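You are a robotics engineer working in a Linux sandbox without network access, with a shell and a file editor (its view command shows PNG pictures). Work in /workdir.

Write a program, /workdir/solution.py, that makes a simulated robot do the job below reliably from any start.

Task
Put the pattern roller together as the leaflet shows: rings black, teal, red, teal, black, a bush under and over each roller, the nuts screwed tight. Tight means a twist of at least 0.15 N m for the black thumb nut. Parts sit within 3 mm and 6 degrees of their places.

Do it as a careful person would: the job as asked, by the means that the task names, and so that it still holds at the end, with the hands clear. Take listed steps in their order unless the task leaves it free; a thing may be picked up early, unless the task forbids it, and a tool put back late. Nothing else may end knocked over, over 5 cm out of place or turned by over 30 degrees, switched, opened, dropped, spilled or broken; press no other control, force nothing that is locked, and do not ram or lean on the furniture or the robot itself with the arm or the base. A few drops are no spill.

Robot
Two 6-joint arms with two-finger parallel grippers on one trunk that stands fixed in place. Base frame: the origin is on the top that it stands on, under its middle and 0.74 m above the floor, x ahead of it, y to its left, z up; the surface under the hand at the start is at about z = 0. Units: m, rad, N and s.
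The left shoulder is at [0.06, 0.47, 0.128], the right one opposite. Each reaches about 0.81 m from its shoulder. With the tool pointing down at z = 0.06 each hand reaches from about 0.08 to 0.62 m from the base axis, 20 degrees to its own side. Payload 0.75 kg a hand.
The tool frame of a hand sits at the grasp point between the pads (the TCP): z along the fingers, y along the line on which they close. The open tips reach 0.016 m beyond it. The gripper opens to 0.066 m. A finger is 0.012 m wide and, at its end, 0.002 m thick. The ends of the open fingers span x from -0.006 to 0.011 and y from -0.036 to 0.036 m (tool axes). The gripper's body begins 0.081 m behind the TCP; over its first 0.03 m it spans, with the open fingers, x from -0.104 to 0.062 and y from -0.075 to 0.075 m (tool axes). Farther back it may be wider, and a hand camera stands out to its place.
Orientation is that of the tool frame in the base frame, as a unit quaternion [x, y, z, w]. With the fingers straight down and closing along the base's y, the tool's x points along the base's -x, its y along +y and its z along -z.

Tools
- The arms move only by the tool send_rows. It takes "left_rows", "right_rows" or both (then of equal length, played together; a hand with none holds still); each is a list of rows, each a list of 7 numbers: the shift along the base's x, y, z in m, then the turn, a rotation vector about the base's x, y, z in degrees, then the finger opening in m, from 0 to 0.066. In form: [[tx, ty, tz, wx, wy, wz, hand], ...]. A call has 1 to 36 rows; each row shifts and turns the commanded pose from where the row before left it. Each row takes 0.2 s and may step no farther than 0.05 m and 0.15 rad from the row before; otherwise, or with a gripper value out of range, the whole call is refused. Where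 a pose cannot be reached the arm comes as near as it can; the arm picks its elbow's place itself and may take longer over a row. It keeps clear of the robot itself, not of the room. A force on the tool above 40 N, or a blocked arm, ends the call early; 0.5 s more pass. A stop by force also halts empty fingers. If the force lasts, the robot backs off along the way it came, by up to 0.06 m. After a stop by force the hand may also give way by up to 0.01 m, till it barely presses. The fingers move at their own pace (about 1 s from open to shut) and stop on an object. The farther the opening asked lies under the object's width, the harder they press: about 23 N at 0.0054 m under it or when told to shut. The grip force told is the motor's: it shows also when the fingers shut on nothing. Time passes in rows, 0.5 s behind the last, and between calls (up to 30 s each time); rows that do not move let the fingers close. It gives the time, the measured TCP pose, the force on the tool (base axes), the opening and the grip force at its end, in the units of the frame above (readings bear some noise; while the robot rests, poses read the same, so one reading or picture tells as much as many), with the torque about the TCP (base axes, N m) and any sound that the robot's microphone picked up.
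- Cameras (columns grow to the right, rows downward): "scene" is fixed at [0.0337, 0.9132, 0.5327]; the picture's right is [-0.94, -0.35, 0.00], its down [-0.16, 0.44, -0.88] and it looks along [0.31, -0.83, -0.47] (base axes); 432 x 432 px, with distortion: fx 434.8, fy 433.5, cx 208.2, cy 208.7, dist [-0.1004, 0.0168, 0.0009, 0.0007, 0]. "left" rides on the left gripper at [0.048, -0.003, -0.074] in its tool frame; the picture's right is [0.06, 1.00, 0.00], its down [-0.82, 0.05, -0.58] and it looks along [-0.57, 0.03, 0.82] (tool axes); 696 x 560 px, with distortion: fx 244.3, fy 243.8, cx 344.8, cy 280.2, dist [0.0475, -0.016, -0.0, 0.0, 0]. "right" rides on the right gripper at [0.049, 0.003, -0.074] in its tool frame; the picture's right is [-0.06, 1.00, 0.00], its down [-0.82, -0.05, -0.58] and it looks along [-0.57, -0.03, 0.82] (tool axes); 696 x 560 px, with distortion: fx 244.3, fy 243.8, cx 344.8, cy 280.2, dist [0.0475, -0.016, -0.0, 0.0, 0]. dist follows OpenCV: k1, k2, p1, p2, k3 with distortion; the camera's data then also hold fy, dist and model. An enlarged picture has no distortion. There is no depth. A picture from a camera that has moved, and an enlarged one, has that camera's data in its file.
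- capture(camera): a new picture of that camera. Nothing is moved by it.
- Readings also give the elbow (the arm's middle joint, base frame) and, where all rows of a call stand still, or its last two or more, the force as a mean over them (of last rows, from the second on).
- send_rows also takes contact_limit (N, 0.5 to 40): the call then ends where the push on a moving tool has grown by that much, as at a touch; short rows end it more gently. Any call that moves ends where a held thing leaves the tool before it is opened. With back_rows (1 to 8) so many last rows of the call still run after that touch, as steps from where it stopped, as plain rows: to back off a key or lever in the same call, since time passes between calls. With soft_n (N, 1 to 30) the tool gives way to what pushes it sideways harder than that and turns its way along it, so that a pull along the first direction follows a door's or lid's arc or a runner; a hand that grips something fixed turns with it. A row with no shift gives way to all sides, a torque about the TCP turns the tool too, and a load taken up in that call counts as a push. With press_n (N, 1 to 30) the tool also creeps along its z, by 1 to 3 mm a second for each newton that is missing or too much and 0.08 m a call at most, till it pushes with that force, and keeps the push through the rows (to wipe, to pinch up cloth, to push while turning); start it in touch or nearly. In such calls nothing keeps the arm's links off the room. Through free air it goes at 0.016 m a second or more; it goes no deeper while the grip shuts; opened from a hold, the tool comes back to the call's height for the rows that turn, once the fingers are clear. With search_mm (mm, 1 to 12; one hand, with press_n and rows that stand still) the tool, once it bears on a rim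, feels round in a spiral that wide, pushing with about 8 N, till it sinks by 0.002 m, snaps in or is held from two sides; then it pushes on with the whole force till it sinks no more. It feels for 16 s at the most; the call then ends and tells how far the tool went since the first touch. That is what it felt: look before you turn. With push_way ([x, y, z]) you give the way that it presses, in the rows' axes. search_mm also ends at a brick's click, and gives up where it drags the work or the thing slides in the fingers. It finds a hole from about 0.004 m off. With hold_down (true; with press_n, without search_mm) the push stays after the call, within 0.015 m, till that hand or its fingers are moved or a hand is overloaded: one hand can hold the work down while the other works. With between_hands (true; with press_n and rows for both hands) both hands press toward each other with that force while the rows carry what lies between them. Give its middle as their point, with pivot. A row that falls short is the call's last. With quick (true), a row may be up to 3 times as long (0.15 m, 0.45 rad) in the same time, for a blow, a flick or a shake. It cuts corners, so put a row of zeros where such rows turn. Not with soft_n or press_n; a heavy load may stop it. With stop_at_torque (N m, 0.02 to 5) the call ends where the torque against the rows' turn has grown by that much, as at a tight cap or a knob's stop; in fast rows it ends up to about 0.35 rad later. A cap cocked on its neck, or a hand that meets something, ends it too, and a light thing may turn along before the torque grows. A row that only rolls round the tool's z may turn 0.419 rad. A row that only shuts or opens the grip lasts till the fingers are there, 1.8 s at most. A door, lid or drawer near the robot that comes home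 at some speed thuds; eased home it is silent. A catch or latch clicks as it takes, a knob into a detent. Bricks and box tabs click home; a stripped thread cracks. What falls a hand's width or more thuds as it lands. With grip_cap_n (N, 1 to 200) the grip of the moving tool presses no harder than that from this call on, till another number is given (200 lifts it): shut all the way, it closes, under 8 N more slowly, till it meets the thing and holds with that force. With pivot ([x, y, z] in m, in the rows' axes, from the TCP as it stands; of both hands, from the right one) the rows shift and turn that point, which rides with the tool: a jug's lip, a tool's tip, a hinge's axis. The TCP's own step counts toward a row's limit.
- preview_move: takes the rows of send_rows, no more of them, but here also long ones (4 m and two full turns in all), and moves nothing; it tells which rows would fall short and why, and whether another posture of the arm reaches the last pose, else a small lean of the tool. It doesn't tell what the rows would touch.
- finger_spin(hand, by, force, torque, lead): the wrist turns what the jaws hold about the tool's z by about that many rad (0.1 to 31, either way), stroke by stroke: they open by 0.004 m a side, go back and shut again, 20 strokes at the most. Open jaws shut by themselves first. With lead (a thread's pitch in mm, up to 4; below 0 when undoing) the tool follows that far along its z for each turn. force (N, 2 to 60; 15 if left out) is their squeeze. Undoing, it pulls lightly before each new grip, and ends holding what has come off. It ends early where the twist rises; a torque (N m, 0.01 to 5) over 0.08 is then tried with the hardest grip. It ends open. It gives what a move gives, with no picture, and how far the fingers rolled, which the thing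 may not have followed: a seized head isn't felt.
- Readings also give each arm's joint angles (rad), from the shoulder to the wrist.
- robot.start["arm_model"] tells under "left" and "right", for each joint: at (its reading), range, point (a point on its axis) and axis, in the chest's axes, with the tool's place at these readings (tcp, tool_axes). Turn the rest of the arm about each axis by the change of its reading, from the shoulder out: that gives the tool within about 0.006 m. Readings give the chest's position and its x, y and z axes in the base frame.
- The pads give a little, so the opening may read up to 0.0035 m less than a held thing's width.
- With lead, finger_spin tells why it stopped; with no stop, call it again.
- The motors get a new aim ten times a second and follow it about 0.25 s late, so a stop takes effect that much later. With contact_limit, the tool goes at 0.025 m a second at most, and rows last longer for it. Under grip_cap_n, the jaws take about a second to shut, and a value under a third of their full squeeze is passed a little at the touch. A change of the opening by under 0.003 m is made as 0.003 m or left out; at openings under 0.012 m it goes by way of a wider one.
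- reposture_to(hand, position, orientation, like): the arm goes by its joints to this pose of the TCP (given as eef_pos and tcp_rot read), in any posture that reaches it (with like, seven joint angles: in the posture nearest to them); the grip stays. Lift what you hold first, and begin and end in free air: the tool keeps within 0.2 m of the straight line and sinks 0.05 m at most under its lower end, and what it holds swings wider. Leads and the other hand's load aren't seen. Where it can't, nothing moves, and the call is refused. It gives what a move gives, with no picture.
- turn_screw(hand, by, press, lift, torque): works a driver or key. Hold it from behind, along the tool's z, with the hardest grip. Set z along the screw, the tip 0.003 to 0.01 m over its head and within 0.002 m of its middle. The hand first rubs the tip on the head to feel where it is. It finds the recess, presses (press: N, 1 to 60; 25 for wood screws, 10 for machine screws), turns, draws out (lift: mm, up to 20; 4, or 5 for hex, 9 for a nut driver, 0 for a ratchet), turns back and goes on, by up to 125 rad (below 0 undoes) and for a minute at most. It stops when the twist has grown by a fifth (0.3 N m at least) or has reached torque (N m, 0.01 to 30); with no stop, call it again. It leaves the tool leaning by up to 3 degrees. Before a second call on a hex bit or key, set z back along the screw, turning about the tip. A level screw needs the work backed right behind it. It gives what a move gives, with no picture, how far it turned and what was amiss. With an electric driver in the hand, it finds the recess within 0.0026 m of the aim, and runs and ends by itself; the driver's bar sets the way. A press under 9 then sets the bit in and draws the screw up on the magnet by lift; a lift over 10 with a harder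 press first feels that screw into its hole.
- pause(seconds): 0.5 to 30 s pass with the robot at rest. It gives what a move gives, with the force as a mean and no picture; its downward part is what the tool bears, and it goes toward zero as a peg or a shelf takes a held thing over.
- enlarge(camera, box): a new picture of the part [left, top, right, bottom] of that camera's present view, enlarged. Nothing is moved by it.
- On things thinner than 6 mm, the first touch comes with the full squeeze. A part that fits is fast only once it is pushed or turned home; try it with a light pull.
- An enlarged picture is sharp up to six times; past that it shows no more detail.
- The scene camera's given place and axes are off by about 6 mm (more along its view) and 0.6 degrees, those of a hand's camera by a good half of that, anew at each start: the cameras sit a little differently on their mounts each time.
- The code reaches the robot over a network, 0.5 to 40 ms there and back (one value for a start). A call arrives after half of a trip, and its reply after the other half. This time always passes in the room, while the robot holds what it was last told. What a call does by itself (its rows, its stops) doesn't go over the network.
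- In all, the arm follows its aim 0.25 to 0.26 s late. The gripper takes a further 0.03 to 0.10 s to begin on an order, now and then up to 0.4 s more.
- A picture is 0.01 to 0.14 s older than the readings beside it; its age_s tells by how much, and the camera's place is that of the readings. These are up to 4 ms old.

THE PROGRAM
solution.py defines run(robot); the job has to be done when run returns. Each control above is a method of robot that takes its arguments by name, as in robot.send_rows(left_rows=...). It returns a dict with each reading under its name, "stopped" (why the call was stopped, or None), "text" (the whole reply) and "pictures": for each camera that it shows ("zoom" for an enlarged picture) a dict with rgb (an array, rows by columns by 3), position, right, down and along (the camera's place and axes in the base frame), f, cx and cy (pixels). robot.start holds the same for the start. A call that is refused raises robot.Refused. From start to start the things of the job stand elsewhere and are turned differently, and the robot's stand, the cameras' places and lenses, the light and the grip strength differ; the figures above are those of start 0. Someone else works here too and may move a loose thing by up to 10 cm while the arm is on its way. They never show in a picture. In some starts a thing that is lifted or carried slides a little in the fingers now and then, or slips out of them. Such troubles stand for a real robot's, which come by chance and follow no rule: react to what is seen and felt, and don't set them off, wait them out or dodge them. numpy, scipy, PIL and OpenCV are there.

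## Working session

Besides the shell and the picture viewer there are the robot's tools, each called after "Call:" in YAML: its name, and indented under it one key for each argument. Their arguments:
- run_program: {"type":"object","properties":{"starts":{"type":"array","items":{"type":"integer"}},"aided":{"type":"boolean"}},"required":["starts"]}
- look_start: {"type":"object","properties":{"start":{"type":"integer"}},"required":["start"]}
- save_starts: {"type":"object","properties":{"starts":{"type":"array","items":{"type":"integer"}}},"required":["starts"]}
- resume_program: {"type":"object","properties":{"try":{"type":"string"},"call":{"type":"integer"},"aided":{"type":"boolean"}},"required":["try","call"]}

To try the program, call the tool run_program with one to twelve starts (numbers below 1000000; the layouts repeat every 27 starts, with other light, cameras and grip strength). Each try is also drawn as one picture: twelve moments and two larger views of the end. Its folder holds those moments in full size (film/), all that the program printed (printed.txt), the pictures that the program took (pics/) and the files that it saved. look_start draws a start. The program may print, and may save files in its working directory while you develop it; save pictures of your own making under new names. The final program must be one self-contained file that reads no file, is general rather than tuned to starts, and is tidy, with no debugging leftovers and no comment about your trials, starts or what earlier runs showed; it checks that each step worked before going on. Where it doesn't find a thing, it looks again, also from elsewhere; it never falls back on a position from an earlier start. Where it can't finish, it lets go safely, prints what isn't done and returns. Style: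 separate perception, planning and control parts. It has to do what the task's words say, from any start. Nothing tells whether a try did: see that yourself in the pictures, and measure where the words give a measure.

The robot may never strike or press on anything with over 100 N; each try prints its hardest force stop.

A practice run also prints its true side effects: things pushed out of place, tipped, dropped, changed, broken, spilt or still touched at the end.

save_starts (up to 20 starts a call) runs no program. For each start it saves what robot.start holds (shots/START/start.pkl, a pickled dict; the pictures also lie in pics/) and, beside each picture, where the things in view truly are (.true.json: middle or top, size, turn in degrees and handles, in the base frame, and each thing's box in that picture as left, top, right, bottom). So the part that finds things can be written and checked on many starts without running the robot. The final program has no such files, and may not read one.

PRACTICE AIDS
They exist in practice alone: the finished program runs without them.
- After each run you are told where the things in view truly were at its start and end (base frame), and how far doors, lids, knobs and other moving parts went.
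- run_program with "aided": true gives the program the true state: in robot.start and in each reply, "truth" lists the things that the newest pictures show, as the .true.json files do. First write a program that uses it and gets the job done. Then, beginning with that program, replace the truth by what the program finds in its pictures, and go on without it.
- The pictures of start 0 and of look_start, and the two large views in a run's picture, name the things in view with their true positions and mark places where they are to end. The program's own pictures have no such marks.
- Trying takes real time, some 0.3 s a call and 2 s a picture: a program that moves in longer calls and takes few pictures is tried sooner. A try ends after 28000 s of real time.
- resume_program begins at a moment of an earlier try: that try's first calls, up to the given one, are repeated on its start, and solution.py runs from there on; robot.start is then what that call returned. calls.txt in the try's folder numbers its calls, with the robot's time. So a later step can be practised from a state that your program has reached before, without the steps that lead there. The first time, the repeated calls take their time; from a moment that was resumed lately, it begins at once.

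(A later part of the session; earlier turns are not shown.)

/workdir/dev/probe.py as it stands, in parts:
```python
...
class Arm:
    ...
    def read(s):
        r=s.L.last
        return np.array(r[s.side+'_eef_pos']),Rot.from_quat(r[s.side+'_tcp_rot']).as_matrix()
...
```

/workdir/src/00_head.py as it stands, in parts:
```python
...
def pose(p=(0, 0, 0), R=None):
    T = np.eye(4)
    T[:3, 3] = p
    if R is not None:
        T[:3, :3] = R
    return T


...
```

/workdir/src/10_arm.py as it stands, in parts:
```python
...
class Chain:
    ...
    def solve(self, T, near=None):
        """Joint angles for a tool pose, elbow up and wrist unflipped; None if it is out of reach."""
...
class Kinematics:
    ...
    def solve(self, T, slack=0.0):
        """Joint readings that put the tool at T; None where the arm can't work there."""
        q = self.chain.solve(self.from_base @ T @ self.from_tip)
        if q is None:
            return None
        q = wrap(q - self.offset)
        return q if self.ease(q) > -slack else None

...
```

```bash
cd /workdir && cat runs/019_start2/out.txt
```

```text
 724 p2 examine thumb nut [(0.73, 4), (0.7, 2), (0.43, 78), (0.42, 77), (0.41, 130)] [ 122.3 -435.8   28.3]
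 728 p4 examine thumb nut [(0.73, 6), (0.71, 3), (0.45, 134), (0.4, 78), (0.33, 76)] [ 122.7 -436.8   25.6]
 728 p4 plan right 0.030 [ 0.  0. -1.] 0.037 0.022
 732 p5 before 0.73 76 [ 0.4 -0.6  1.2] [-0.1 -0.3 -1.9]
 738 p5 at part [ 0.5 -0.9 -0.2]
 739 p5 grip 0.000 25.80
the fingers missed the thumb nut
 746 p7 examine thumb nut [(0.8, 5), (0.8, 5), (0.57, 95), (0.5, 75), (0.48, 81)] [ -12.  -217.1   25.4]
 750 p9 examine thumb nut [(0.8, 4), (0.79, 3), (0.5, 95), (0.44, 80), (0.43, 98)] [ -12.4 -217.7   26.9]
 750 p9 plan right 0.040 [ 0.  0. -1.] 0.037 0.022
 758 p10 before 0.81 75 [ 0.2 -0.3  0.4] [-0.1 -0.2  1.6]
 766 p10 at part [-0.2  0.1 -0.5]
 766 p10 grip 22.10 32.50
 768 p11 held 0.86 38 [-0.2 -0.2  1.8] [-0.1  0.4  0.2]
 777 p13 held 0.62 58 [ 0.3  0.1 -0.4] [-0.4 -0.4 -0. ]
 777 p13 cage 0.70 69 [-0.3 -1.1  1. ] [-0.  -0.1 -0. ]
 788 p13 settled 1.80 [ 0.1 -0.2  0. ]
 788 p13 over q6 -2.64 pad [ 1.6 -0.4 12.4] F [10.6, 19.9, 6.0] tz 0.076 w 22.1 33
 789 p13 on q6 -2.65 pad [ 1.7 -0.5  6.2] F [11.0, 16.6, 8.5] tz 0.089 w 22.1 34
 793 p13 turned None q6 2.78 pad [0.9 0.7 5.5] F [9.6, 15.8, 8.4] tz -0.134 w 22.1 33
 794 p13 open q6 2.79 pad [0.9 0.4 4.5] F [7.9, 12.6, 4.8] tz -0.130 w 33.1 0
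 798 p13 back q6 -2.79 pad [ 1.3  0.1 -0.4] F [-3.8, -6.0, -6.1] tz 0.114 w 33.1 0
 798 p14 nut 0.54 [1.  0.9 8.4]
 800 p14 shut q6 -2.79 pad [ 2.   0.3 -0.1] F [10.7, 16.8, 4.3] tz -0.022 w 22.6 9
 806 p14 turned None q6 2.79 pad [ 1.3  2.  -0.7] F [10.5, 18.4, 6.9] tz -0.153 w 21.8 9
 807 p14 open q6 2.79 pad [ 1.   1.1 -0.7] F [-3.7, -5.2, -5.0] tz -0.165 w 32.9 0
 810 p14 back q6 -2.78 pad [ 2.9  2.3 -2.6] F [12.1, 20.2, 6.4] tz 0.155 w 32.9 0
 810 p15 nut 0.54 [1.6 1.7 7.1]
 812 p15 shut q6 -2.79 pad [ 2.8  1.3 -2.4] F [8.4, 15.9, 4.0] tz 0.076 w 21.8 8
 818 p15 turned None q6 2.79 pad [ 1.3  2.8 -2.7] F [11.4, 17.4, 5.9] tz -0.184 w 21.8 9
 819 p15 open q6 2.79 pad [ 1.3  2.8 -2.6] F [8.7, 14.8, 3.8] tz -0.139 w 32.9 0
 822 p15 back q6 -2.79 pad [ 1.4  0.7 -3.7] F [7.1, 12.2, 2.3] tz 0.115 w 32.9 0
 822 p16 nut 0.54 [1.4 1.7 6.3]
 824 p16 shut q6 -2.79 pad [ 2.3  0.6 -3.5] F [6.2, 11.1, 4.3] tz 0.069 w 22.1 8
 829 p16 turned None q6 2.79 pad [ 1.4  2.9 -3.7] F [11.6, 19.5, 6.4] tz -0.162 w 21.8 8
 830 p16 open q6 2.79 pad [ 1.4  2.8 -3.7] F [8.8, 15.6, 4.6] tz -0.148 w 32.9 0
 834 p16 back q6 -2.78 pad [ 2.2  1.8 -3.7] F [8.2, 15.1, 4.1] tz 0.129 w 32.9 0
 834 p17 nut 0.51 [1.5 1.6 5.8]
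 835 p17 shut q6 -2.79 pad [ 2.2  0.9 -3.1] F [9.7, 18.1, 6.9] tz 0.096 w 21.8 8
 839 p17 turned None q6 2.78 pad [ 1.7  2.6 -3.6] F [11.4, 18.3, 7.3] tz -0.228 w 21.8 9
 840 p17 open q6 2.79 pad [ 1.5  2.5 -3.7] F [10.0, 18.2, 6.0] tz -0.052 w 32.9 0
 844 p17 back q6 -2.77 pad [ 1.2  0.3 -3.7] F [-3.8, -4.2, -3.7] tz 0.115 w 32.9 0
 844 p18 nut 0.52 [0.8 1.1 4.3]
 845 p18 shut q6 -2.79 pad [ 1.9  0.2 -3.6] F [-7.1, -11.3, -4.6] tz -0.012 w 22.3 9
 852 p18 turned None q6 2.78 pad [ 2.6  2.  -3.5] F [10.4, 15.9, 5.6] tz -0.305 w 22.1 8
 853 p18 open q6 2.79 pad [ 2.7  1.8 -3.6] F [10.2, 17.6, 6.8] tz -0.143 w 32.9 0
 856 p18 back q6 -2.78 pad [-0.3  2.8 -3.8] F [5.7, 11.5, 3.9] tz 0.169 w 33.1 0
 856 p19 nut 0.50 [0.9 0.9 3.3]
 858 p19 shut q6 -2.79 pad [ 1.2  0.5 -3.7] F [-2.2, -3.6, -0.3] tz 0.086 w 22.6 9
 859 p19 turned stopped in row 3 (right hand): the torque grew by the amount asked; the commanded pose is now the measured one q6 -1.84 pad [ 1.6 -1.3 -3.9] F [-10.5, -16.5, -3.8] tz 0.380 w 22.1 8
 863 p19 hard q6 -0.00 pad [-1.7 -1.  -1.5] F [-8.2, -15.4, -0.6] tz -0.142 w 22.6 33
 864 p19 step q6 0.03 pad [-1.8 -0.9 -1.5] F [-7.2, -13.9, -0.6] tz -0.152 w 22.6 33
 864 p19 step q6 0.07 pad [-1.8 -0.8 -1.6] F [-8.3, -14.5, -0.6] tz -0.161 w 22.6 33
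 865 p19 step q6 0.11 pad [-1.7 -0.7 -1.5] F [-11.2, -18.7, -1.8] tz -0.174 w 22.6 33
 866 p19 step q6 0.15 pad [-1.5 -0.5 -1.5] F [4.0, 5.4, 8.9] tz -0.142 w 22.6 33
 866 p19 step q6 0.19 pad [-1.7 -0.5 -1.7] F [-9.5, -15.7, -0.5] tz -0.124 w 22.6 33
 867 p19 step q6 0.23 pad [-1.8 -0.5 -1.6] F [-7.8, -14.7, -0.3] tz -0.103 w 22.6 32
 868 p19 step q6 0.27 pad [-1.8 -0.3 -1.7] F [-8.0, -15.4, -0.8] tz -0.154 w 22.6 33
 869 p19 step q6 0.31 pad [-1.8 -0.2 -1.6] F [-3.5, -5.7, -0.4] tz -0.136 w 22.6 34
 871 p20 end cpu 2
```

```bash
cd /workdir && awk '$2>851 && $2<860' runs/019_start2/calls.txt; cat > solution.py <<'E'
import numpy as np
from scipy.spatial.transform import Rotation as Ro
def run(robot):
    f=open('out.txt','w',buffering=1); S=dict(robot.start); op=[.033]
    def z(): return Ro.from_quat(S['right_tcp_rot']).as_matrix()[:,2]
    def rows(by,n=1,still=0,**o):
        r=robot.send_rows(right_rows=[[0,0,0,*map(float,z()*np.degrees(by)/n),op[0]]]*n+[[0]*6+[op[0]]]*still,**o); S.update(r); return r
    def rep(t): print(t,'t %.0f q6 %.3f tz %.3f w %.1f f %.0f z %.1f'%(S['time_s'],S['right_joint angles'][6],np.array(S['right_torque'])@z(),S['right_width']*1e3,S['right_finger_force'],S['right_eef_pos'][2]*1e3),S['stopped'] or '',file=f)
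    robot.send_rows(right_rows=[[0,0,.002,0,0,0,.033]]); rows(1.5,4); rep('pre')
    op[0]=0; rows(0,grip_cap_n=200); rep('hard')
    for k in range(30):
        rows(.02,still=2); rep('fwd')
        if np.array(S['right_torque'])@z()<-.55: break
    for k in range(14): rows(-.02,still=2); rep('back')
    for cap in (8,12,16,20):
        op[0]=.033; rows(0); rows(-1.2,3); op[0]=0; rows(0,grip_cap_n=cap); rep('cap %d'%cap)
        for k in range(4): rows(.3,3,still=2); rep('  slip')
    op[0]=.033; rows(0); rows(-1.2,3); op[0]=0; rows(0,grip_cap_n=200); rep('hard')
    for k in range(8): rows(-.02,still=2); rep('back')
    op[0]=.033; rows(0)
E
```

```text
490 852.0 s send_rows
491 852.9 s send_rows
492 856.3 s send_rows
493 856.3 s capture
494 857.8 s send_rows
495 859.3 s send_rows
```

Call:
resume_program:
  try: "019_start2"
  call: 492

```text
start 2: the program ran to its end; ended at 962 s after 87 calls; force stops 0; side effects: none; picture: runs/020_start2/film.png
truly, at the start (base frame, m): white bush middle [0.448, -0.064, 0.019], turned -67.0 degrees; white bush middle [0.436, 0.283, 0.019], turned 14.0 degrees; white bush middle [0.488, 0.43, 0.019], turned -170.0 degrees; white bush middle [0.438, 0.326, 0.019], turned -4.0 degrees; foam feed roller middle [0.469, -0.128, 0.062], turned -15.0 degrees; black stripe ring middle [0.283, 0.448, 0.018], turned -113.0 degrees; teal dot ring middle [0.227, 0.186, 0.023], turned 163.0 degrees; red leaf ring middle [0.341, 0.338, 0.032], turned -113.0 degrees; teal dot ring middle [0.176, 0.328, 0.019], turned -152.0 degrees; black stripe ring middle [0.38, 0.177, 0.021], turned 161.0 degrees; roller handle middle [0.265, -0.277, 0.07], turned -90.0 degrees; blue side plate middle [0.455, 0.04,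 0.029], turned -90.0 degrees; black thumb nut middle [0.452, -0.396, 0.024], turned 47.0 degrees; black thumb nut middle [0.318, -0.176, 0.024], turned 2.0 degrees; black thumb nut middle [0.209, -0.29, 0.024], turned -119.0 degrees; roller cage middle [0.33, 0.04, 0.094], turned -90.0 degrees
truly, at the end (base frame, m): white bush middle [0.33, 0.093, 0.15], turned -17.0 degrees; foam feed roller middle [0.329, 0.04, 0.098], turned 44.0 degrees; black stripe ring middle [0.33, 0.093, 0.139], turned 102.0 degrees; teal dot ring middle [0.33, 0.094, 0.124], turned 148.0 degrees; red leaf ring middle [0.33, 0.093, 0.098], turned -175.0 degrees; teal dot ring middle [0.33, 0.094, 0.071], turned 17.0 degrees; black stripe ring middle [0.33, 0.094, 0.056], turned 149.0 degrees; roller handle middle [0.33, -0.074, 0.098], turned -90.0 degrees; blue side plate middle [0.331, 0.04, 0.159], turned -89.0 degrees; black thumb nut middle [0.49, -0.313, 0.024], turned 40.0 degrees; black thumb nut middle [0.33, -0.013, 0.172], turned 138.0 degrees; black thumb nut middle [0.209, -0.29, 0.024], turned -119.0 degrees; roller cage middle [0.33, 0.04, 0.094], turned -90.0 degrees; roller board middle [0.35, 0.02, 0.027], turned -90.0 degrees; pattern roller leaflet middle [0.639, 0.0, 0.133], turned -92.0 degrees; red scrap tray middle [0.155, 0.735, 0.018], turned -90.0 degrees
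```

```bash
cd /workdir && cat runs/020_start2/out.txt
```

```text
pre t 858 q6 -1.300 tz -0.111 w 33.1 f 0 z 187.6 
hard t 859 q6 -1.293 tz -0.050 w 22.1 f 34 z 188.0 
fwd t 860 q6 -1.279 tz -0.152 w 22.1 f 33 z 188.0 
fwd t 862 q6 -1.253 tz -0.188 w 22.1 f 33 z 188.0 
fwd t 863 q6 -1.239 tz -0.141 w 22.1 f 33 z 188.0 
fwd t 864 q6 -1.216 tz -0.157 w 22.1 f 33 z 188.0 
fwd t 865 q6 -1.192 tz -0.227 w 22.1 f 33 z 188.0 
fwd t 866 q6 -1.176 tz -0.168 w 22.1 f 33 z 188.0 
fwd t 867 q6 -1.152 tz -0.208 w 22.1 f 33 z 188.0 
fwd t 868 q6 -1.136 tz -0.197 w 22.1 f 33 z 187.9 
fwd t 869 q6 -1.112 tz -0.161 w 22.1 f 33 z 187.9 
fwd t 871 q6 -1.096 tz -0.199 w 22.1 f 33 z 187.9 
fwd t 872 q6 -1.075 tz -0.188 w 22.1 f 33 z 187.9 
fwd t 873 q6 -1.052 tz -0.150 w 22.1 f 33 z 187.8 
fwd t 874 q6 -1.033 tz -0.191 w 22.1 f 33 z 187.8 
fwd t 875 q6 -1.012 tz -0.159 w 22.1 f 33 z 187.9 
fwd t 876 q6 -0.998 tz -0.180 w 22.1 f 33 z 187.9 
fwd t 877 q6 -0.974 tz -0.130 w 22.1 f 33 z 187.8 
fwd t 878 q6 -0.951 tz -0.200 w 22.1 f 33 z 187.8 
fwd t 880 q6 -0.932 tz -0.151 w 22.1 f 33 z 187.8 
fwd t 881 q6 -0.911 tz -0.171 w 22.1 f 33 z 187.9 
fwd t 882 q6 -0.892 tz -0.160 w 22.1 f 33 z 187.8 
fwd t 883 q6 -0.874 tz -0.200 w 22.1 f 33 z 187.8 
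fwd t 884 q6 -0.850 tz -0.170 w 22.1 f 33 z 187.8 
fwd t 885 q6 -0.836 tz -0.140 w 22.1 f 33 z 187.8 
fwd t 886 q6 -0.810 tz -0.151 w 22.1 f 33 z 187.8 
fwd t 888 q6 -0.794 tz -0.201 w 22.1 f 33 z 187.8 
fwd t 889 q6 -0.770 tz -0.191 w 22.1 f 33 z 187.9 
fwd t 890 q6 -0.754 tz -0.181 w 22.1 f 34 z 187.9 
fwd t 891 q6 -0.730 tz -0.201 w 22.1 f 33 z 187.9 
fwd t 892 q6 -0.710 tz -0.161 w 22.1 f 32 z 187.9 
fwd t 893 q6 -0.693 tz -0.212 w 22.1 f 33 z 187.9 
back t 894 q6 -0.700 tz 0.070 w 22.1 f 34 z 187.9 
back t 896 q6 -0.714 tz 0.128 w 22.1 f 33 z 187.9 
back t 897 q6 -0.738 tz 0.128 w 22.1 f 33 z 187.9 
back t 898 q6 -0.754 tz 0.099 w 22.1 f 33 z 187.9 
back t 899 q6 -0.780 tz 0.160 w 22.1 f 33 z 187.9 
back t 900 q6 -0.798 tz 0.150 w 22.1 f 33 z 187.9 
back t 901 q6 -0.815 tz 0.130 w 22.1 f 33 z 187.9 
back t 902 q6 -0.840 tz 0.118 w 22.1 f 33 z 187.8 
back t 903 q6 -0.857 tz 0.162 w 22.1 f 33 z 187.8 
back t 904 q6 -0.881 tz 0.211 w 22.1 f 33 z 187.7 
back t 906 q6 -0.897 tz 0.110 w 22.1 f 32 z 187.7 
back t 907 q6 -0.922 tz 0.202 w 22.1 f 33 z 187.7 
back t 908 q6 -0.941 tz 0.122 w 22.1 f 33 z 187.7 
back t 909 q6 -0.956 tz 0.130 w 22.1 f 33 z 187.8 
cap 8 t 913 q6 -2.166 tz 0.088 w 23.5 f 7 z 187.7 
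  slip t 914 q6 -1.874 tz -0.202 w 23.5 f 7 z 187.7 
  slip t 916 q6 -1.571 tz -0.191 w 23.5 f 7 z 187.7 
  slip t 917 q6 -1.274 tz -0.141 w 23.5 f 7 z 187.4 
  slip t 919 q6 -0.974 tz -0.182 w 23.5 f 7 z 187.4 
cap 12 t 923 q6 -2.159 tz 0.110 w 23.0 f 10 z 188.1 
  slip t 924 q6 -1.878 tz -0.171 w 23.0 f 10 z 187.9 
  slip t 926 q6 -1.578 tz -0.195 w 23.0 f 10 z 187.6 
  slip t 927 q6 -1.271 tz -0.163 w 23.0 f 10 z 187.4 
  slip t 929 q6 -0.970 tz -0.183 w 23.0 f 10 z 187.1 
cap 16 t 933 q6 -2.157 tz 0.085 w 23.0 f 15 z 187.8 
  slip t 934 q6 -1.869 tz -0.193 w 23.0 f 15 z 187.7 
  slip t 936 q6 -1.574 tz -0.171 w 23.0 f 16 z 187.5 
  slip t 937 q6 -1.272 tz -0.163 w 23.0 f 16 z 187.4 
  slip t 939 q6 -0.972 tz -0.206 w 23.0 f 16 z 187.2 
cap 20 t 942 q6 -2.161 tz 0.183 w 22.8 f 18 z 187.3 
  slip t 944 q6 -1.866 tz -0.149 w 22.8 f 18 z 187.4 
  slip t 946 q6 -1.571 tz -0.182 w 22.6 f 18 z 188.0 
  slip t 947 q6 -1.271 tz -0.191 w 22.8 f 18 z 187.7 
  slip t 949 q6 -0.970 tz -0.206 w 22.6 f 18 z 187.3 
hard t 952 q6 -2.159 tz 0.105 w 22.8 f 32 z 186.6 
back t 953 q6 -2.176 tz 0.183 w 22.8 f 33 z 186.6 
back t 954 q6 -2.194 tz 0.144 w 22.8 f 33 z 186.7 
back t 956 q6 -2.217 tz 0.160 w 22.8 f 33 z 186.7 
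back t 957 q6 -2.232 tz 0.150 w 22.8 f 34 z 186.8 
back t 958 q6 -2.258 tz 0.160 w 22.8 f 33 z 186.3 
back t 959 q6 -2.278 tz 0.168 w 22.8 f 33 z 186.5 
back t 960 q6 -2.295 tz 0.202 w 22.8 f 33 z 187.1 
back t 961 q6 -2.314 tz 0.257 w 22.8 f 33 z 187.2 
```

```bash
cd /workdir && tail -2 runs/020_start2/calls.txt; python - <<'E'
s=open('solution.py').read()
s=s[:s.index("    robot.send_rows(right_rows=[[0,0,.002")]+'''    def tz(): return np.array(S['right_torque'])@z()
    def regrip(cap,by):
        op[0]=.033; rows(0); rows(by,1+int(abs(by)/.4)); op[0]=0; rows(0,grip_cap_n=cap); rep('cap %d'%cap)
    robot.send_rows(right_rows=[[0,0,.001,0,0,0,.033]]); done=0
    for s in range(3):
        regrip(8,-2.7-S['right_joint angles'][6])
        for k in range(10):
            rows(.5,2,still=3); rep(' run'); done+=tz()<-.27
            if done>2: break
        if done>2: break
    for cap in (12,16,20):
        regrip(cap,-1-S['right_joint angles'][6])
        for k in range(6): rows(.15,2,still=3); rep('  slip')
    regrip(200,-S['right_joint angles'][6])
    for k in range(14): rows(-.015,still=2); rep('back')
    op[0]=.033; rows(0)
'''
open('solution.py','w').write(s)
E
```

```text
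578 961.2 s send_rows
579 962.2 s send_rows
```

Call:
resume_program:
  try: "020_start2"
  call: 579

```text
start 2: the program ran to its end; ended at 1032 s after 53 calls; force stops 0; side effects: roller nut1 is still touched; picture: runs/021_start2/film.png
truly, at the start (base frame, m): white bush middle [0.448, -0.064, 0.019], turned -67.0 degrees; white bush middle [0.436, 0.283, 0.019], turned 14.0 degrees; white bush middle [0.488, 0.43, 0.019], turned -170.0 degrees; white bush middle [0.438, 0.326, 0.019], turned -4.0 degrees; foam feed roller middle [0.469, -0.128, 0.062], turned -15.0 degrees; black stripe ring middle [0.283, 0.448, 0.018], turned -113.0 degrees; teal dot ring middle [0.227, 0.186, 0.023], turned 163.0 degrees; red leaf ring middle [0.341, 0.338, 0.032], turned -113.0 degrees; teal dot ring middle [0.176, 0.328, 0.019], turned -152.0 degrees; black stripe ring middle [0.38, 0.177, 0.021], turned 161.0 degrees; roller handle middle [0.265, -0.277, 0.07], turned -90.0 degrees; blue side plate middle [0.455, 0.04, 0.029], turned -90.0 degrees; black thumb nut middle [0.452, -0.396, 0.024], turned 47.0 degrees; black thumb nut middle [0.318, -0.176, 0.024], turned 2.0 degrees; black thumb nut middle [0.209, -0.29, 0.024], turned -119.0 degrees; roller cage middle [0.33, 0.04, 0.094], turned -90.0 degrees
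truly, at the end (base frame, m): white bush middle [0.322, 0.094, 0.151], turned -15.0 degrees; foam feed roller middle [0.326, 0.04, 0.099], turned 44.0 degrees; black stripe ring middle [0.323, 0.094, 0.14], turned 102.0 degrees; teal dot ring middle [0.324, 0.094, 0.125], turned 147.0 degrees; red leaf ring middle [0.326, 0.094, 0.099], turned -175.0 degrees; teal dot ring middle [0.327, 0.094, 0.072], turned 17.0 degrees; black stripe ring middle [0.328, 0.094, 0.057], turned 149.0 degrees; roller handle middle [0.325, -0.074, 0.099], turned -90.0 degrees; blue side plate middle [0.323, 0.04, 0.16], turned -90.0 degrees; black thumb nut middle [0.49, -0.313, 0.024], turned 40.0 degrees; black thumb nut middle [0.321, -0.013, 0.173], turned 95.0 degrees; black thumb nut middle [0.209, -0.29, 0.024], turned -119.0 degrees; roller cage middle [0.326, 0.04, 0.095], turned -90.0 degrees; roller board middle [0.35, 0.02, 0.027], turned -90.0 degrees; pattern roller leaflet middle [0.639, 0.0, 0.133], turned -92.0 degrees; red scrap tray middle [0.155, 0.735, 0.018], turned -90.0 degrees
```

```bash
cd /workdir && cat runs/021_start2/out.txt
```

```text
cap 8 t 966 q6 -2.700 tz 0.026 w 23.3 f 5 z 183.4 
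 run t 968 q6 -2.217 tz -0.296 w 23.5 f 7 z 183.1 
 run t 968 q6 -1.972 tz -0.314 w 23.8 f 7 z 182.7 
 run t 970 q6 -1.475 tz -0.252 w 24.0 f 7 z 183.6 
 run t 971 q6 -1.410 tz -0.299 w 24.0 f 7 z 177.6 
cap 12 t 976 q6 -0.993 tz -0.070 w 23.0 f 9 z 182.0 
  slip t 977 q6 -0.850 tz -0.236 w 23.0 f 10 z 182.1 
  slip t 979 q6 -0.698 tz -0.265 w 22.1 f 10 z 183.1 
  slip t 980 q6 -0.552 tz -0.162 w 21.1 f 9 z 173.4 
  slip t 982 q6 -0.401 tz -0.159 w 20.4 f 10 z 185.3 
  slip t 983 q6 -0.255 tz -0.199 w 18.5 f 10 z 185.7 
  slip t 985 q6 -0.103 tz -0.132 w 15.6 f 10 z 183.8 
cap 16 t 989 q6 -0.986 tz 0.203 w 21.8 f 16 z 189.3 
  slip t 991 q6 -0.848 tz -0.165 w 20.9 f 16 z 182.5 
  slip t 992 q6 -0.702 tz -0.157 w 19.4 f 14 z 182.8 
  slip t 994 q6 -0.545 tz -0.060 w 17.3 f 16 z 184.3 
  slip t 996 q6 -0.396 tz -0.016 w 0.0 f 26 z 186.1 stopped in row 5 (right hand): the held thing left the tool; the commanded pose is now the measured one
  slip t 998 q6 -0.253 tz -0.165 w 0.0 f 26 z 193.9 
  slip t 999 q6 -0.103 tz -0.205 w 0.0 f 26 z 194.1 
cap 20 t 1003 q6 -0.986 tz 0.078 w 0.0 f 3 z 193.5 
  slip t 1005 q6 -0.852 tz -0.176 w 0.0 f 3 z 193.4 
  slip t 1006 q6 -0.695 tz -0.149 w 0.0 f 4 z 188.9 
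  slip t 1008 q6 -0.550 tz -0.175 w 0.0 f 3 z 193.4 
  slip t 1009 q6 -0.396 tz -0.150 w 0.0 f 3 z 190.4 
  slip t 1011 q6 -0.251 tz -0.141 w 0.0 f 3 z 188.6 
  slip t 1012 q6 -0.098 tz -0.144 w 0.0 f 2 z 191.3 
cap 200 t 1015 q6 0.003 tz -0.013 w 0.0 f 22 z 189.3 
back t 1017 q6 -0.002 tz 0.058 w 0.0 f 23 z 192.8 
back t 1018 q6 -0.024 tz 0.082 w 0.0 f 23 z 193.2 
back t 1019 q6 -0.037 tz 0.096 w 0.0 f 23 z 192.4 
back t 1020 q6 -0.051 tz 0.154 w 0.0 f 23 z 193.2 
back t 1021 q6 -0.063 tz 0.101 w 0.0 f 23 z 189.3 
back t 1022 q6 -0.079 tz 0.200 w 0.0 f 22 z 190.2 
back t 1023 q6 -0.094 tz 0.098 w 0.0 f 23 z 192.8 
back t 1024 q6 -0.110 tz 0.183 w 0.0 f 23 z 192.5 
back t 1026 q6 -0.124 tz 0.091 w 0.0 f 23 z 192.4 
back t 1027 q6 -0.141 tz 0.111 w 0.0 f 23 z 192.3 
back t 1028 q6 -0.157 tz 0.081 w 0.0 f 23 z 192.4 
back t 1029 q6 -0.171 tz 0.080 w 0.0 f 23 z 192.4 
back t 1030 q6 -0.185 tz 0.071 w 0.0 f 22 z 192.5 
back t 1031 q6 -0.197 tz 0.065 w 0.0 f 22 z 192.4 
```

View /workdir/runs/021_start2/film.png

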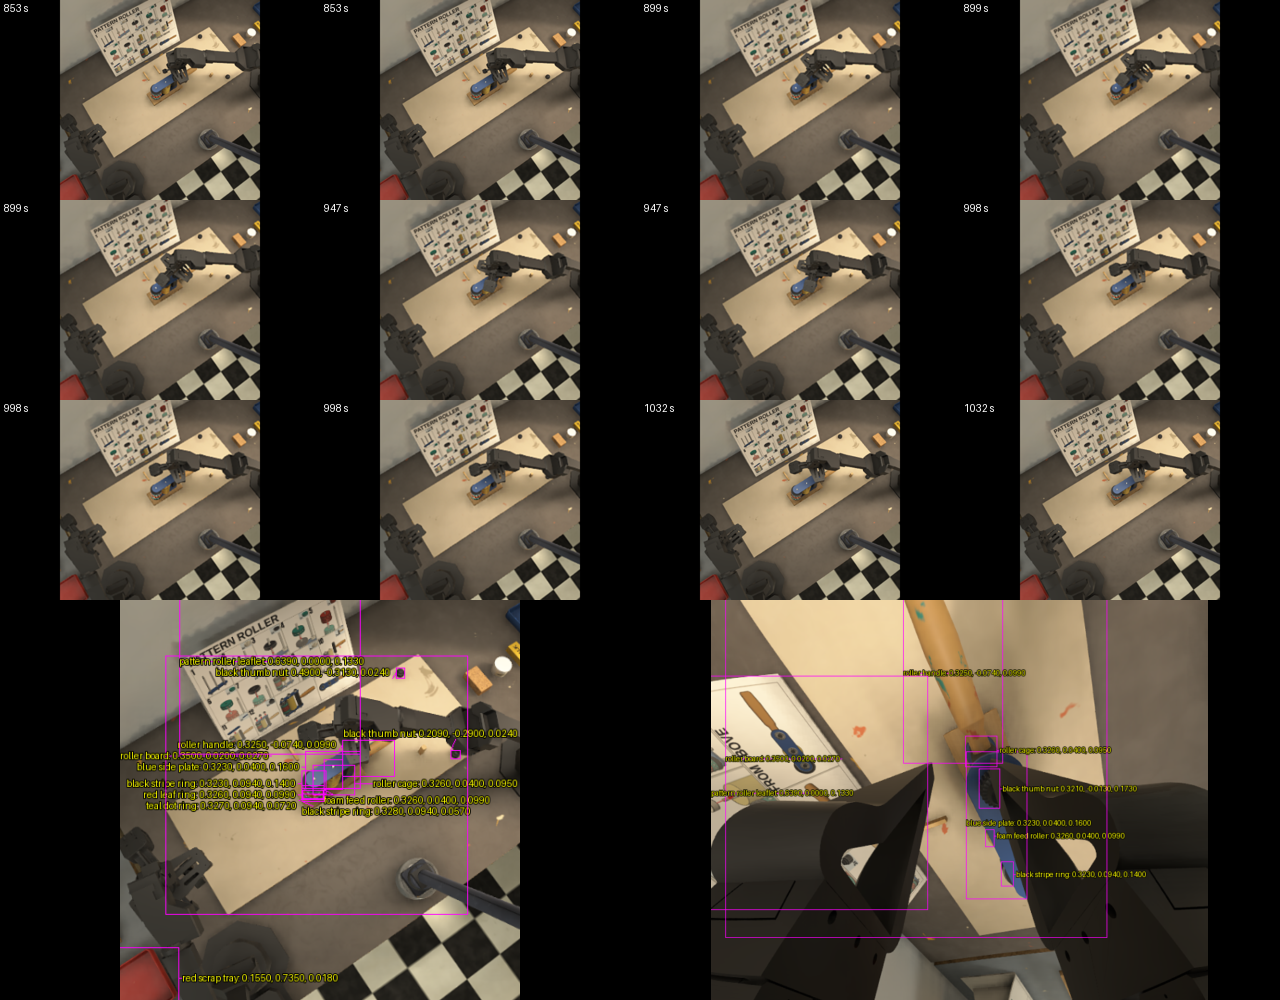

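```bash
cd /workdir; tail -56 runs/021_start2/calls.txt | head -30; ls runs/021_start2 runs/021_start2/film; cat runs/021_start2/printed.txt | head
```

```text
577 960.1 s send_rows
578 961.2 s send_rows
579 962.2 s send_rows
580 962.9 s send_rows
581 963.6 s send_rows
582 964.4 s send_rows
583 965.9 s send_rows
584 967.5 s send_rows
585 968.4 s send_rows
586 970.0 s send_rows
587 970.7 s send_rows
588 973.0 s send_rows
589 974.0 s send_rows
590 975.5 s send_rows
591 977.1 s send_rows
592 978.6 s send_rows
593 980.1 s send_rows
594 981.6 s send_rows
595 983.2 s send_rows
596 984.7 s send_rows
597 985.8 s send_rows
598 987.2 s send_rows
599 988.6 s send_rows
600 990.7 s send_rows
601 992.2 s send_rows
602 993.7 s send_rows
603 996.2 s send_rows
604 997.7 s send_rows
605 999.3 s send_rows
606 1000.4 s send_rows
runs/021_start2:
calls.txt
film
film.png
out.txt
printed.txt
solution.py

runs/021_start2/film:
00_853s.png
01_853s.png
02_899s.png
03_899s.png
04_899s.png
05_947s.png
06_947s.png
07_998s.png
08_998s.png
09_998s.png
10_1032s.png
11_1032s.png
```

```bash
cd /workdir && sed -n 1,60p dev/probe.py | cut -c1-220 | head -40; python - <<'E'
import sys; sys.path.insert(0,'dev')
from lab import *
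np.set_printoptions(precision=1)
for run,t0,t1,side in (('019_start2',776,790,'right'),('017_start2',657,669,'right'),('015_start2',603,615,'left')):
    L=pickle.load(open(f'runs/{run}/log.pkl','rb')); st=pickle.load(open(f'runs/{run}/state_end.pkl','rb')); ch=st['hands'][side]['model'].chain
    q0=None
    for e in L:
        r=e[-1] if isinstance(e,tuple) else e
        if t0<r['time_s']<t1 and 'send' in str(e[0]):
            T=pose(r[side+'_eef_pos'],Rotation.from_quat(r[side+'_tcp_rot']).as_matrix()); q=ch.solve(T)
            if q0 is None: q0=q; T0=T
            rows=np.array(e[1][side+'_rows']); print('%.1f'%r['time_s'],len(rows),'sum',rows[:,:3].sum(0)*1e3,'pos',(T[:3,3]-T0[:3,3])*1e3,'dq',(q-q0)*1e3,'F',r[side+'_wrist_force'])
    print()
E
```

```text
import time, pickle, numpy as np
from scipy.spatial.transform import Rotation as Rot
np.set_printoptions(precision=4, suppress=True, linewidth=170)
class Log:
    def __init__(s, robot):
        s.r=robot; s.log=[]; s.start=robot.start; s.last=robot.start; s.Refused=robot.Refused
        s.log.append(('start',{},{k:v for k,v in robot.start.items() if k!='pictures'},{c:{k:v for k,v in p.items() if k!='rgb'} for c,p in robot.start.get('pictures',{}).items()},0))
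    def __getattr__(s,name):
        def f(**kw):
            t=time.time()
            r=getattr(s.r,name)(**kw)
            s.log.append((name,kw,{k:v for k,v in r.items() if k!='pictures'},{c:{k:v for k,v in p.items() if k!='rgb'} for c,p in r.get('pictures',{}).items()},time.time()-t))
            if 'left_eef_pos' in r or 'right_eef_pos' in r: s.last={**s.last,**r}
            return r
        return f
    def save(s):
        pickle.dump(s.log,open('log.pkl','wb'))

DOWN=np.array([[-1.,0,0],[0,1,0],[0,0,-1]])
def Rz(d): return Rot.from_euler('z',d,degrees=True).as_matrix()
def Ry(d): return Rot.from_euler('y',d,degrees=True).as_matrix()
def Rx(d): return Rot.from_euler('x',d,degrees=True).as_matrix()
def tool(yaw=0,pitch=0,roll=0):
    "pitch>0: fingers point forward (away from camera side)"
    return Rz(yaw)@Ry(-pitch)@Rx(roll)@DOWN
class Arm:
    def __init__(s,L,side):
        s.L=L; s.side=side; s.p,s.R=s.read(); s.w=L.last[side+'_width']; s.w=min(s.w,0.066)
    def read(s):
        r=s.L.last
        return np.array(r[s.side+'_eef_pos']),Rot.from_quat(r[s.side+'_tcp_rot']).as_matrix()
    def rows(s,p,R,w=None,step=0.04,astep=0.14,n=None):
        p=np.array(p,float); w=s.w if w is None else w
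        dv=Rot.from_matrix(R@s.R.T).as_rotvec(); dp=p-s.p
        n=n or int(max(1,np.ceil(np.linalg.norm(dp)/step),np.ceil(np.linalg.norm(dv)/astep)))
        s.p,s.R,s.w=p,R,w
        return [[*map(float,dp/n),*map(float,np.degrees(dv/n)),float(w)]]*n
    def send(s,rows,**kw):
        while rows:
            r=s.L.send_rows(**{s.side+'_rows':rows[:36]},**kw); rows=rows[36:]Traceback (most recent call last):
  File "<stdin>", line 9, in <module>
TypeError: 'int' object is not subscriptable
```

```bash
cd /workdir && cat > dev/calls.py <<'E'
import sys; sys.path.insert(0,'/workdir/dev')
from lab import *
def calls(run,t0,t1,side):
    run=glob.glob(f'/workdir/runs/{run}*')[0]
    L=pickle.load(open(f'{run}/log.pkl','rb')); ch=pickle.load(open(f'{run}/state_end.pkl','rb'))['hands'][side]['model'].chain; q0=None
    for e in L:
        r=e[2]
        if e[0]=='send_rows' and t0<r['time_s']<t1 and side+'_rows' in e[1]:
            T=pose(r[side+'_eef_pos'],Rotation.from_quat(r[side+'_tcp_rot']).as_matrix()); q=ch.solve(T)
            if q0 is None: q0=q; T0=T
            rows=np.array(e[1][side+'_rows']); print('%.1f'%r['time_s'],len(rows),'sum',rows[:,:3].sum(0)*1e3,'pos',(T[:3,3]-T0[:3,3])*1e3,'dq',(q-q0)*1e3,'F',r[side+'_wrist_force'],r['stopped'] or '',[k for k in r if 'reach' in k] or '')
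if __name__=='__main__': calls(sys.argv[1],float(sys.argv[2]),float(sys.argv[3]),sys.argv[4])
E
python dev/calls.py 019 778 789.5 right; python dev/calls.py 017 658 669 right;  python dev/calls.py 015 604.5 615 left; python dev/calls.py 017 744 755 right
```

```text
778.4 5 sum [20.3  0.8  0.9] pos [0. 0. 0.] dq [0. 0. 0. 0. 0. 0.] F [11.0, 22.2, 5.7]  
780.0 5 sum [-2.3 -0.   4.9] pos [-2.  -0.7  4.6] dq [  1.9 -17.8  16.4   1.6  -8.5  -1.8] F [5.6, 10.2, 0.1]  
781.5 5 sum [-0.1  0.5  0.3] pos [-2.9 -0.4  7. ] dq [  6.3 -25.1  21.3  -5.5 -13.3  -3.4] F [12.2, 19.9, 6.6]  
783.1 5 sum [ 0.4  0.3 -1.2] pos [-3.9  0.1  6.3] dq [  5.7 -24.7  23.1   1.7 -14.   -4.4] F [11.3, 21.3, 6.1]  
784.6 5 sum [ 1.  -0.  -0.7] pos [-2.5 -1.3  6.7] dq [  2.  -31.3  33.6   1.7 -20.7  -2.5] F [11.4, 19.7, 5.9]  
786.1 5 sum [ 0.2  0.8 -1. ] pos [-1.9 -1.1  4.6] dq [  1.9 -17.8  16.4   0.2  -7.   -4.5] F [0.3, 1.2, -3.2]  
787.7 5 sum [-0.2  0.7  0.3] pos [-0.5 -0.1  6.2] dq [  1.6 -16.    7.8  -2.5  -8.7  -7.2] F [10.6, 19.9, 6.0]  
789.2 5 sum [ -1.3   0.7 -11.7] pos [-0.5 -0.2  0. ] dq [  1.9 -38.8  69.8  -4.  -57.8  -9.1] F [11.0, 16.6, 8.5]  
658.3 5 sum [ 0.1 29.7 -0.3] pos [0. 0. 0.] dq [0. 0. 0. 0. 0. 0.] F [-0.6, -0.3, -4.6]  
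659.8 5 sum [ 0.6 -0.8  3.1] pos [1.2 1.6 1.5] dq [  1.8   5.4 -11.1  -8.3  -1.8   0.9] F [7.8, 21.0, 9.0]  
661.3 5 sum [-0.4 -1.4  0.9] pos [1.3 1.6 2. ] dq [  1.3   3.8 -10.2  -7.1  -3.6  -1.2] F [9.6, 21.2, 8.6]  
663.0 5 sum [-0.4 -1.4  0.6] pos [-1.4  0.6  2.1] dq [  2.7 -11.6  13.8   1.5 -13.6  12.6] F [4.1, 9.7, 1.4]  
664.5 5 sum [ 1.2 -0.8  0.6] pos [ 1.3 -2.5  2.8] dq [ -3.7 -12.9  13.5  -0.6  -7.7  -4.1] F [-0.2, -1.0, -4.9]  
666.0 5 sum [-0.4  1.1  0.3] pos [ 1.5 -1.2  3.2] dq [-2.4 -5.2 -0.4 -3.  -2.5  2.3] F [7.7, 19.7, 8.6]  
667.5 5 sum [-0.5  0.3 -0. ] pos [ 1.  -1.6  5.3] dq [ -0.5  -7.6  -2.3  -7.   -0.6 -10.5] F [7.1, 16.7, 6.7]  
605.2 5 sum [-5.3 22.7 -2. ] pos [0. 0. 0.] dq [0. 0. 0. 0. 0. 0.] F [6.7, -15.3, 1.3]  
606.7 5 sum [4.  3.1 4.6] pos [8.8 7.5 3.6] dq [21.2 -7.1  0.3  3.3  5.4  0.5] F [8.8, -15.2, 3.5]  
608.2 5 sum [-2.8 -2.7  0.7] pos [4.8 4.3 6.1] dq [10.3 -7.8 -7.   5.7  8.   3.6] F [8.6, -14.1, 4.7]  
609.8 5 sum [-0.4 -0.8 -0.9] pos [4.8 5.  3.6] dq [11.3 -6.5 -0.6  4.9  6.7 -0.2] F [3.1, -4.9, -1.1]  
611.3 5 sum [-0.4 -1.2  0.7] pos [5.  3.8 4.1] dq [11.6 -8.6  1.   1.8 -0.7 -0.7] F [10.9, -18.1, 5.5]  
612.8 5 sum [-0.5 -0.5  0.3] pos [5.2 4.6 5.1] dq [ 12.4 -13.    5.3   2.7  -2.5   0.3] F [8.3, -13.4, 2.4]  
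614.4 5 sum [-0.6 -1.  -0.2] pos [4.7 1.6 5.6] dq [ 10.8   5.4 -28.8  -3.3  16.9   8.1] F [10.3, -19.2, 5.3]  
744.3 5 sum [ 10.3 -21.   -1.5] pos [0. 0. 0.] dq [0. 0. 0. 0. 0. 0.] F [11.9, 19.6, 5.6]  
745.8 5 sum [-1.3  1.9  5.1] pos [-2.3  2.3  7.1] dq [  4.9 -25.4  22.    2.6 -27.    7.4] F [3.2, 6.8, -0.7]  
747.4 5 sum [ 0.7 -0.1 -1.2] pos [-1.3  3.2  5.1] dq [  4.1 -19.3  18.    2.8 -28.7  -2.4] F [5.3, 10.2, 1.5]  
748.9 5 sum [ 0.  -0.7 -0. ] pos [0.4 2.7 6.2] dq [ 1.  -6.1 -9.7  2.8 -8.3  4.5] F [9.7, 19.6, 5.6]  
750.4 5 sum [-1.  -0.4 -0.7] pos [-1.   3.4  4.1] dq [  3.2  -7.8   0.5   4.6 -14.9   6.7] F [11.7, 20.1, 7.2]  
752.0 5 sum [-0.2 -0.8  0.6] pos [-2.2  1.1  5.5] dq [  5.1 -20.9  19.   -1.7 -18.6   7. ] F [9.2, 15.0, 5.1]  
753.5 5 sum [ 0.6  0.6 -0.2] pos [-1.5  1.4  4.6] dq [  1.2 -23.3  26.9   6.6 -27.6   4.3] F [9.9, 17.3, 3.8]  
```

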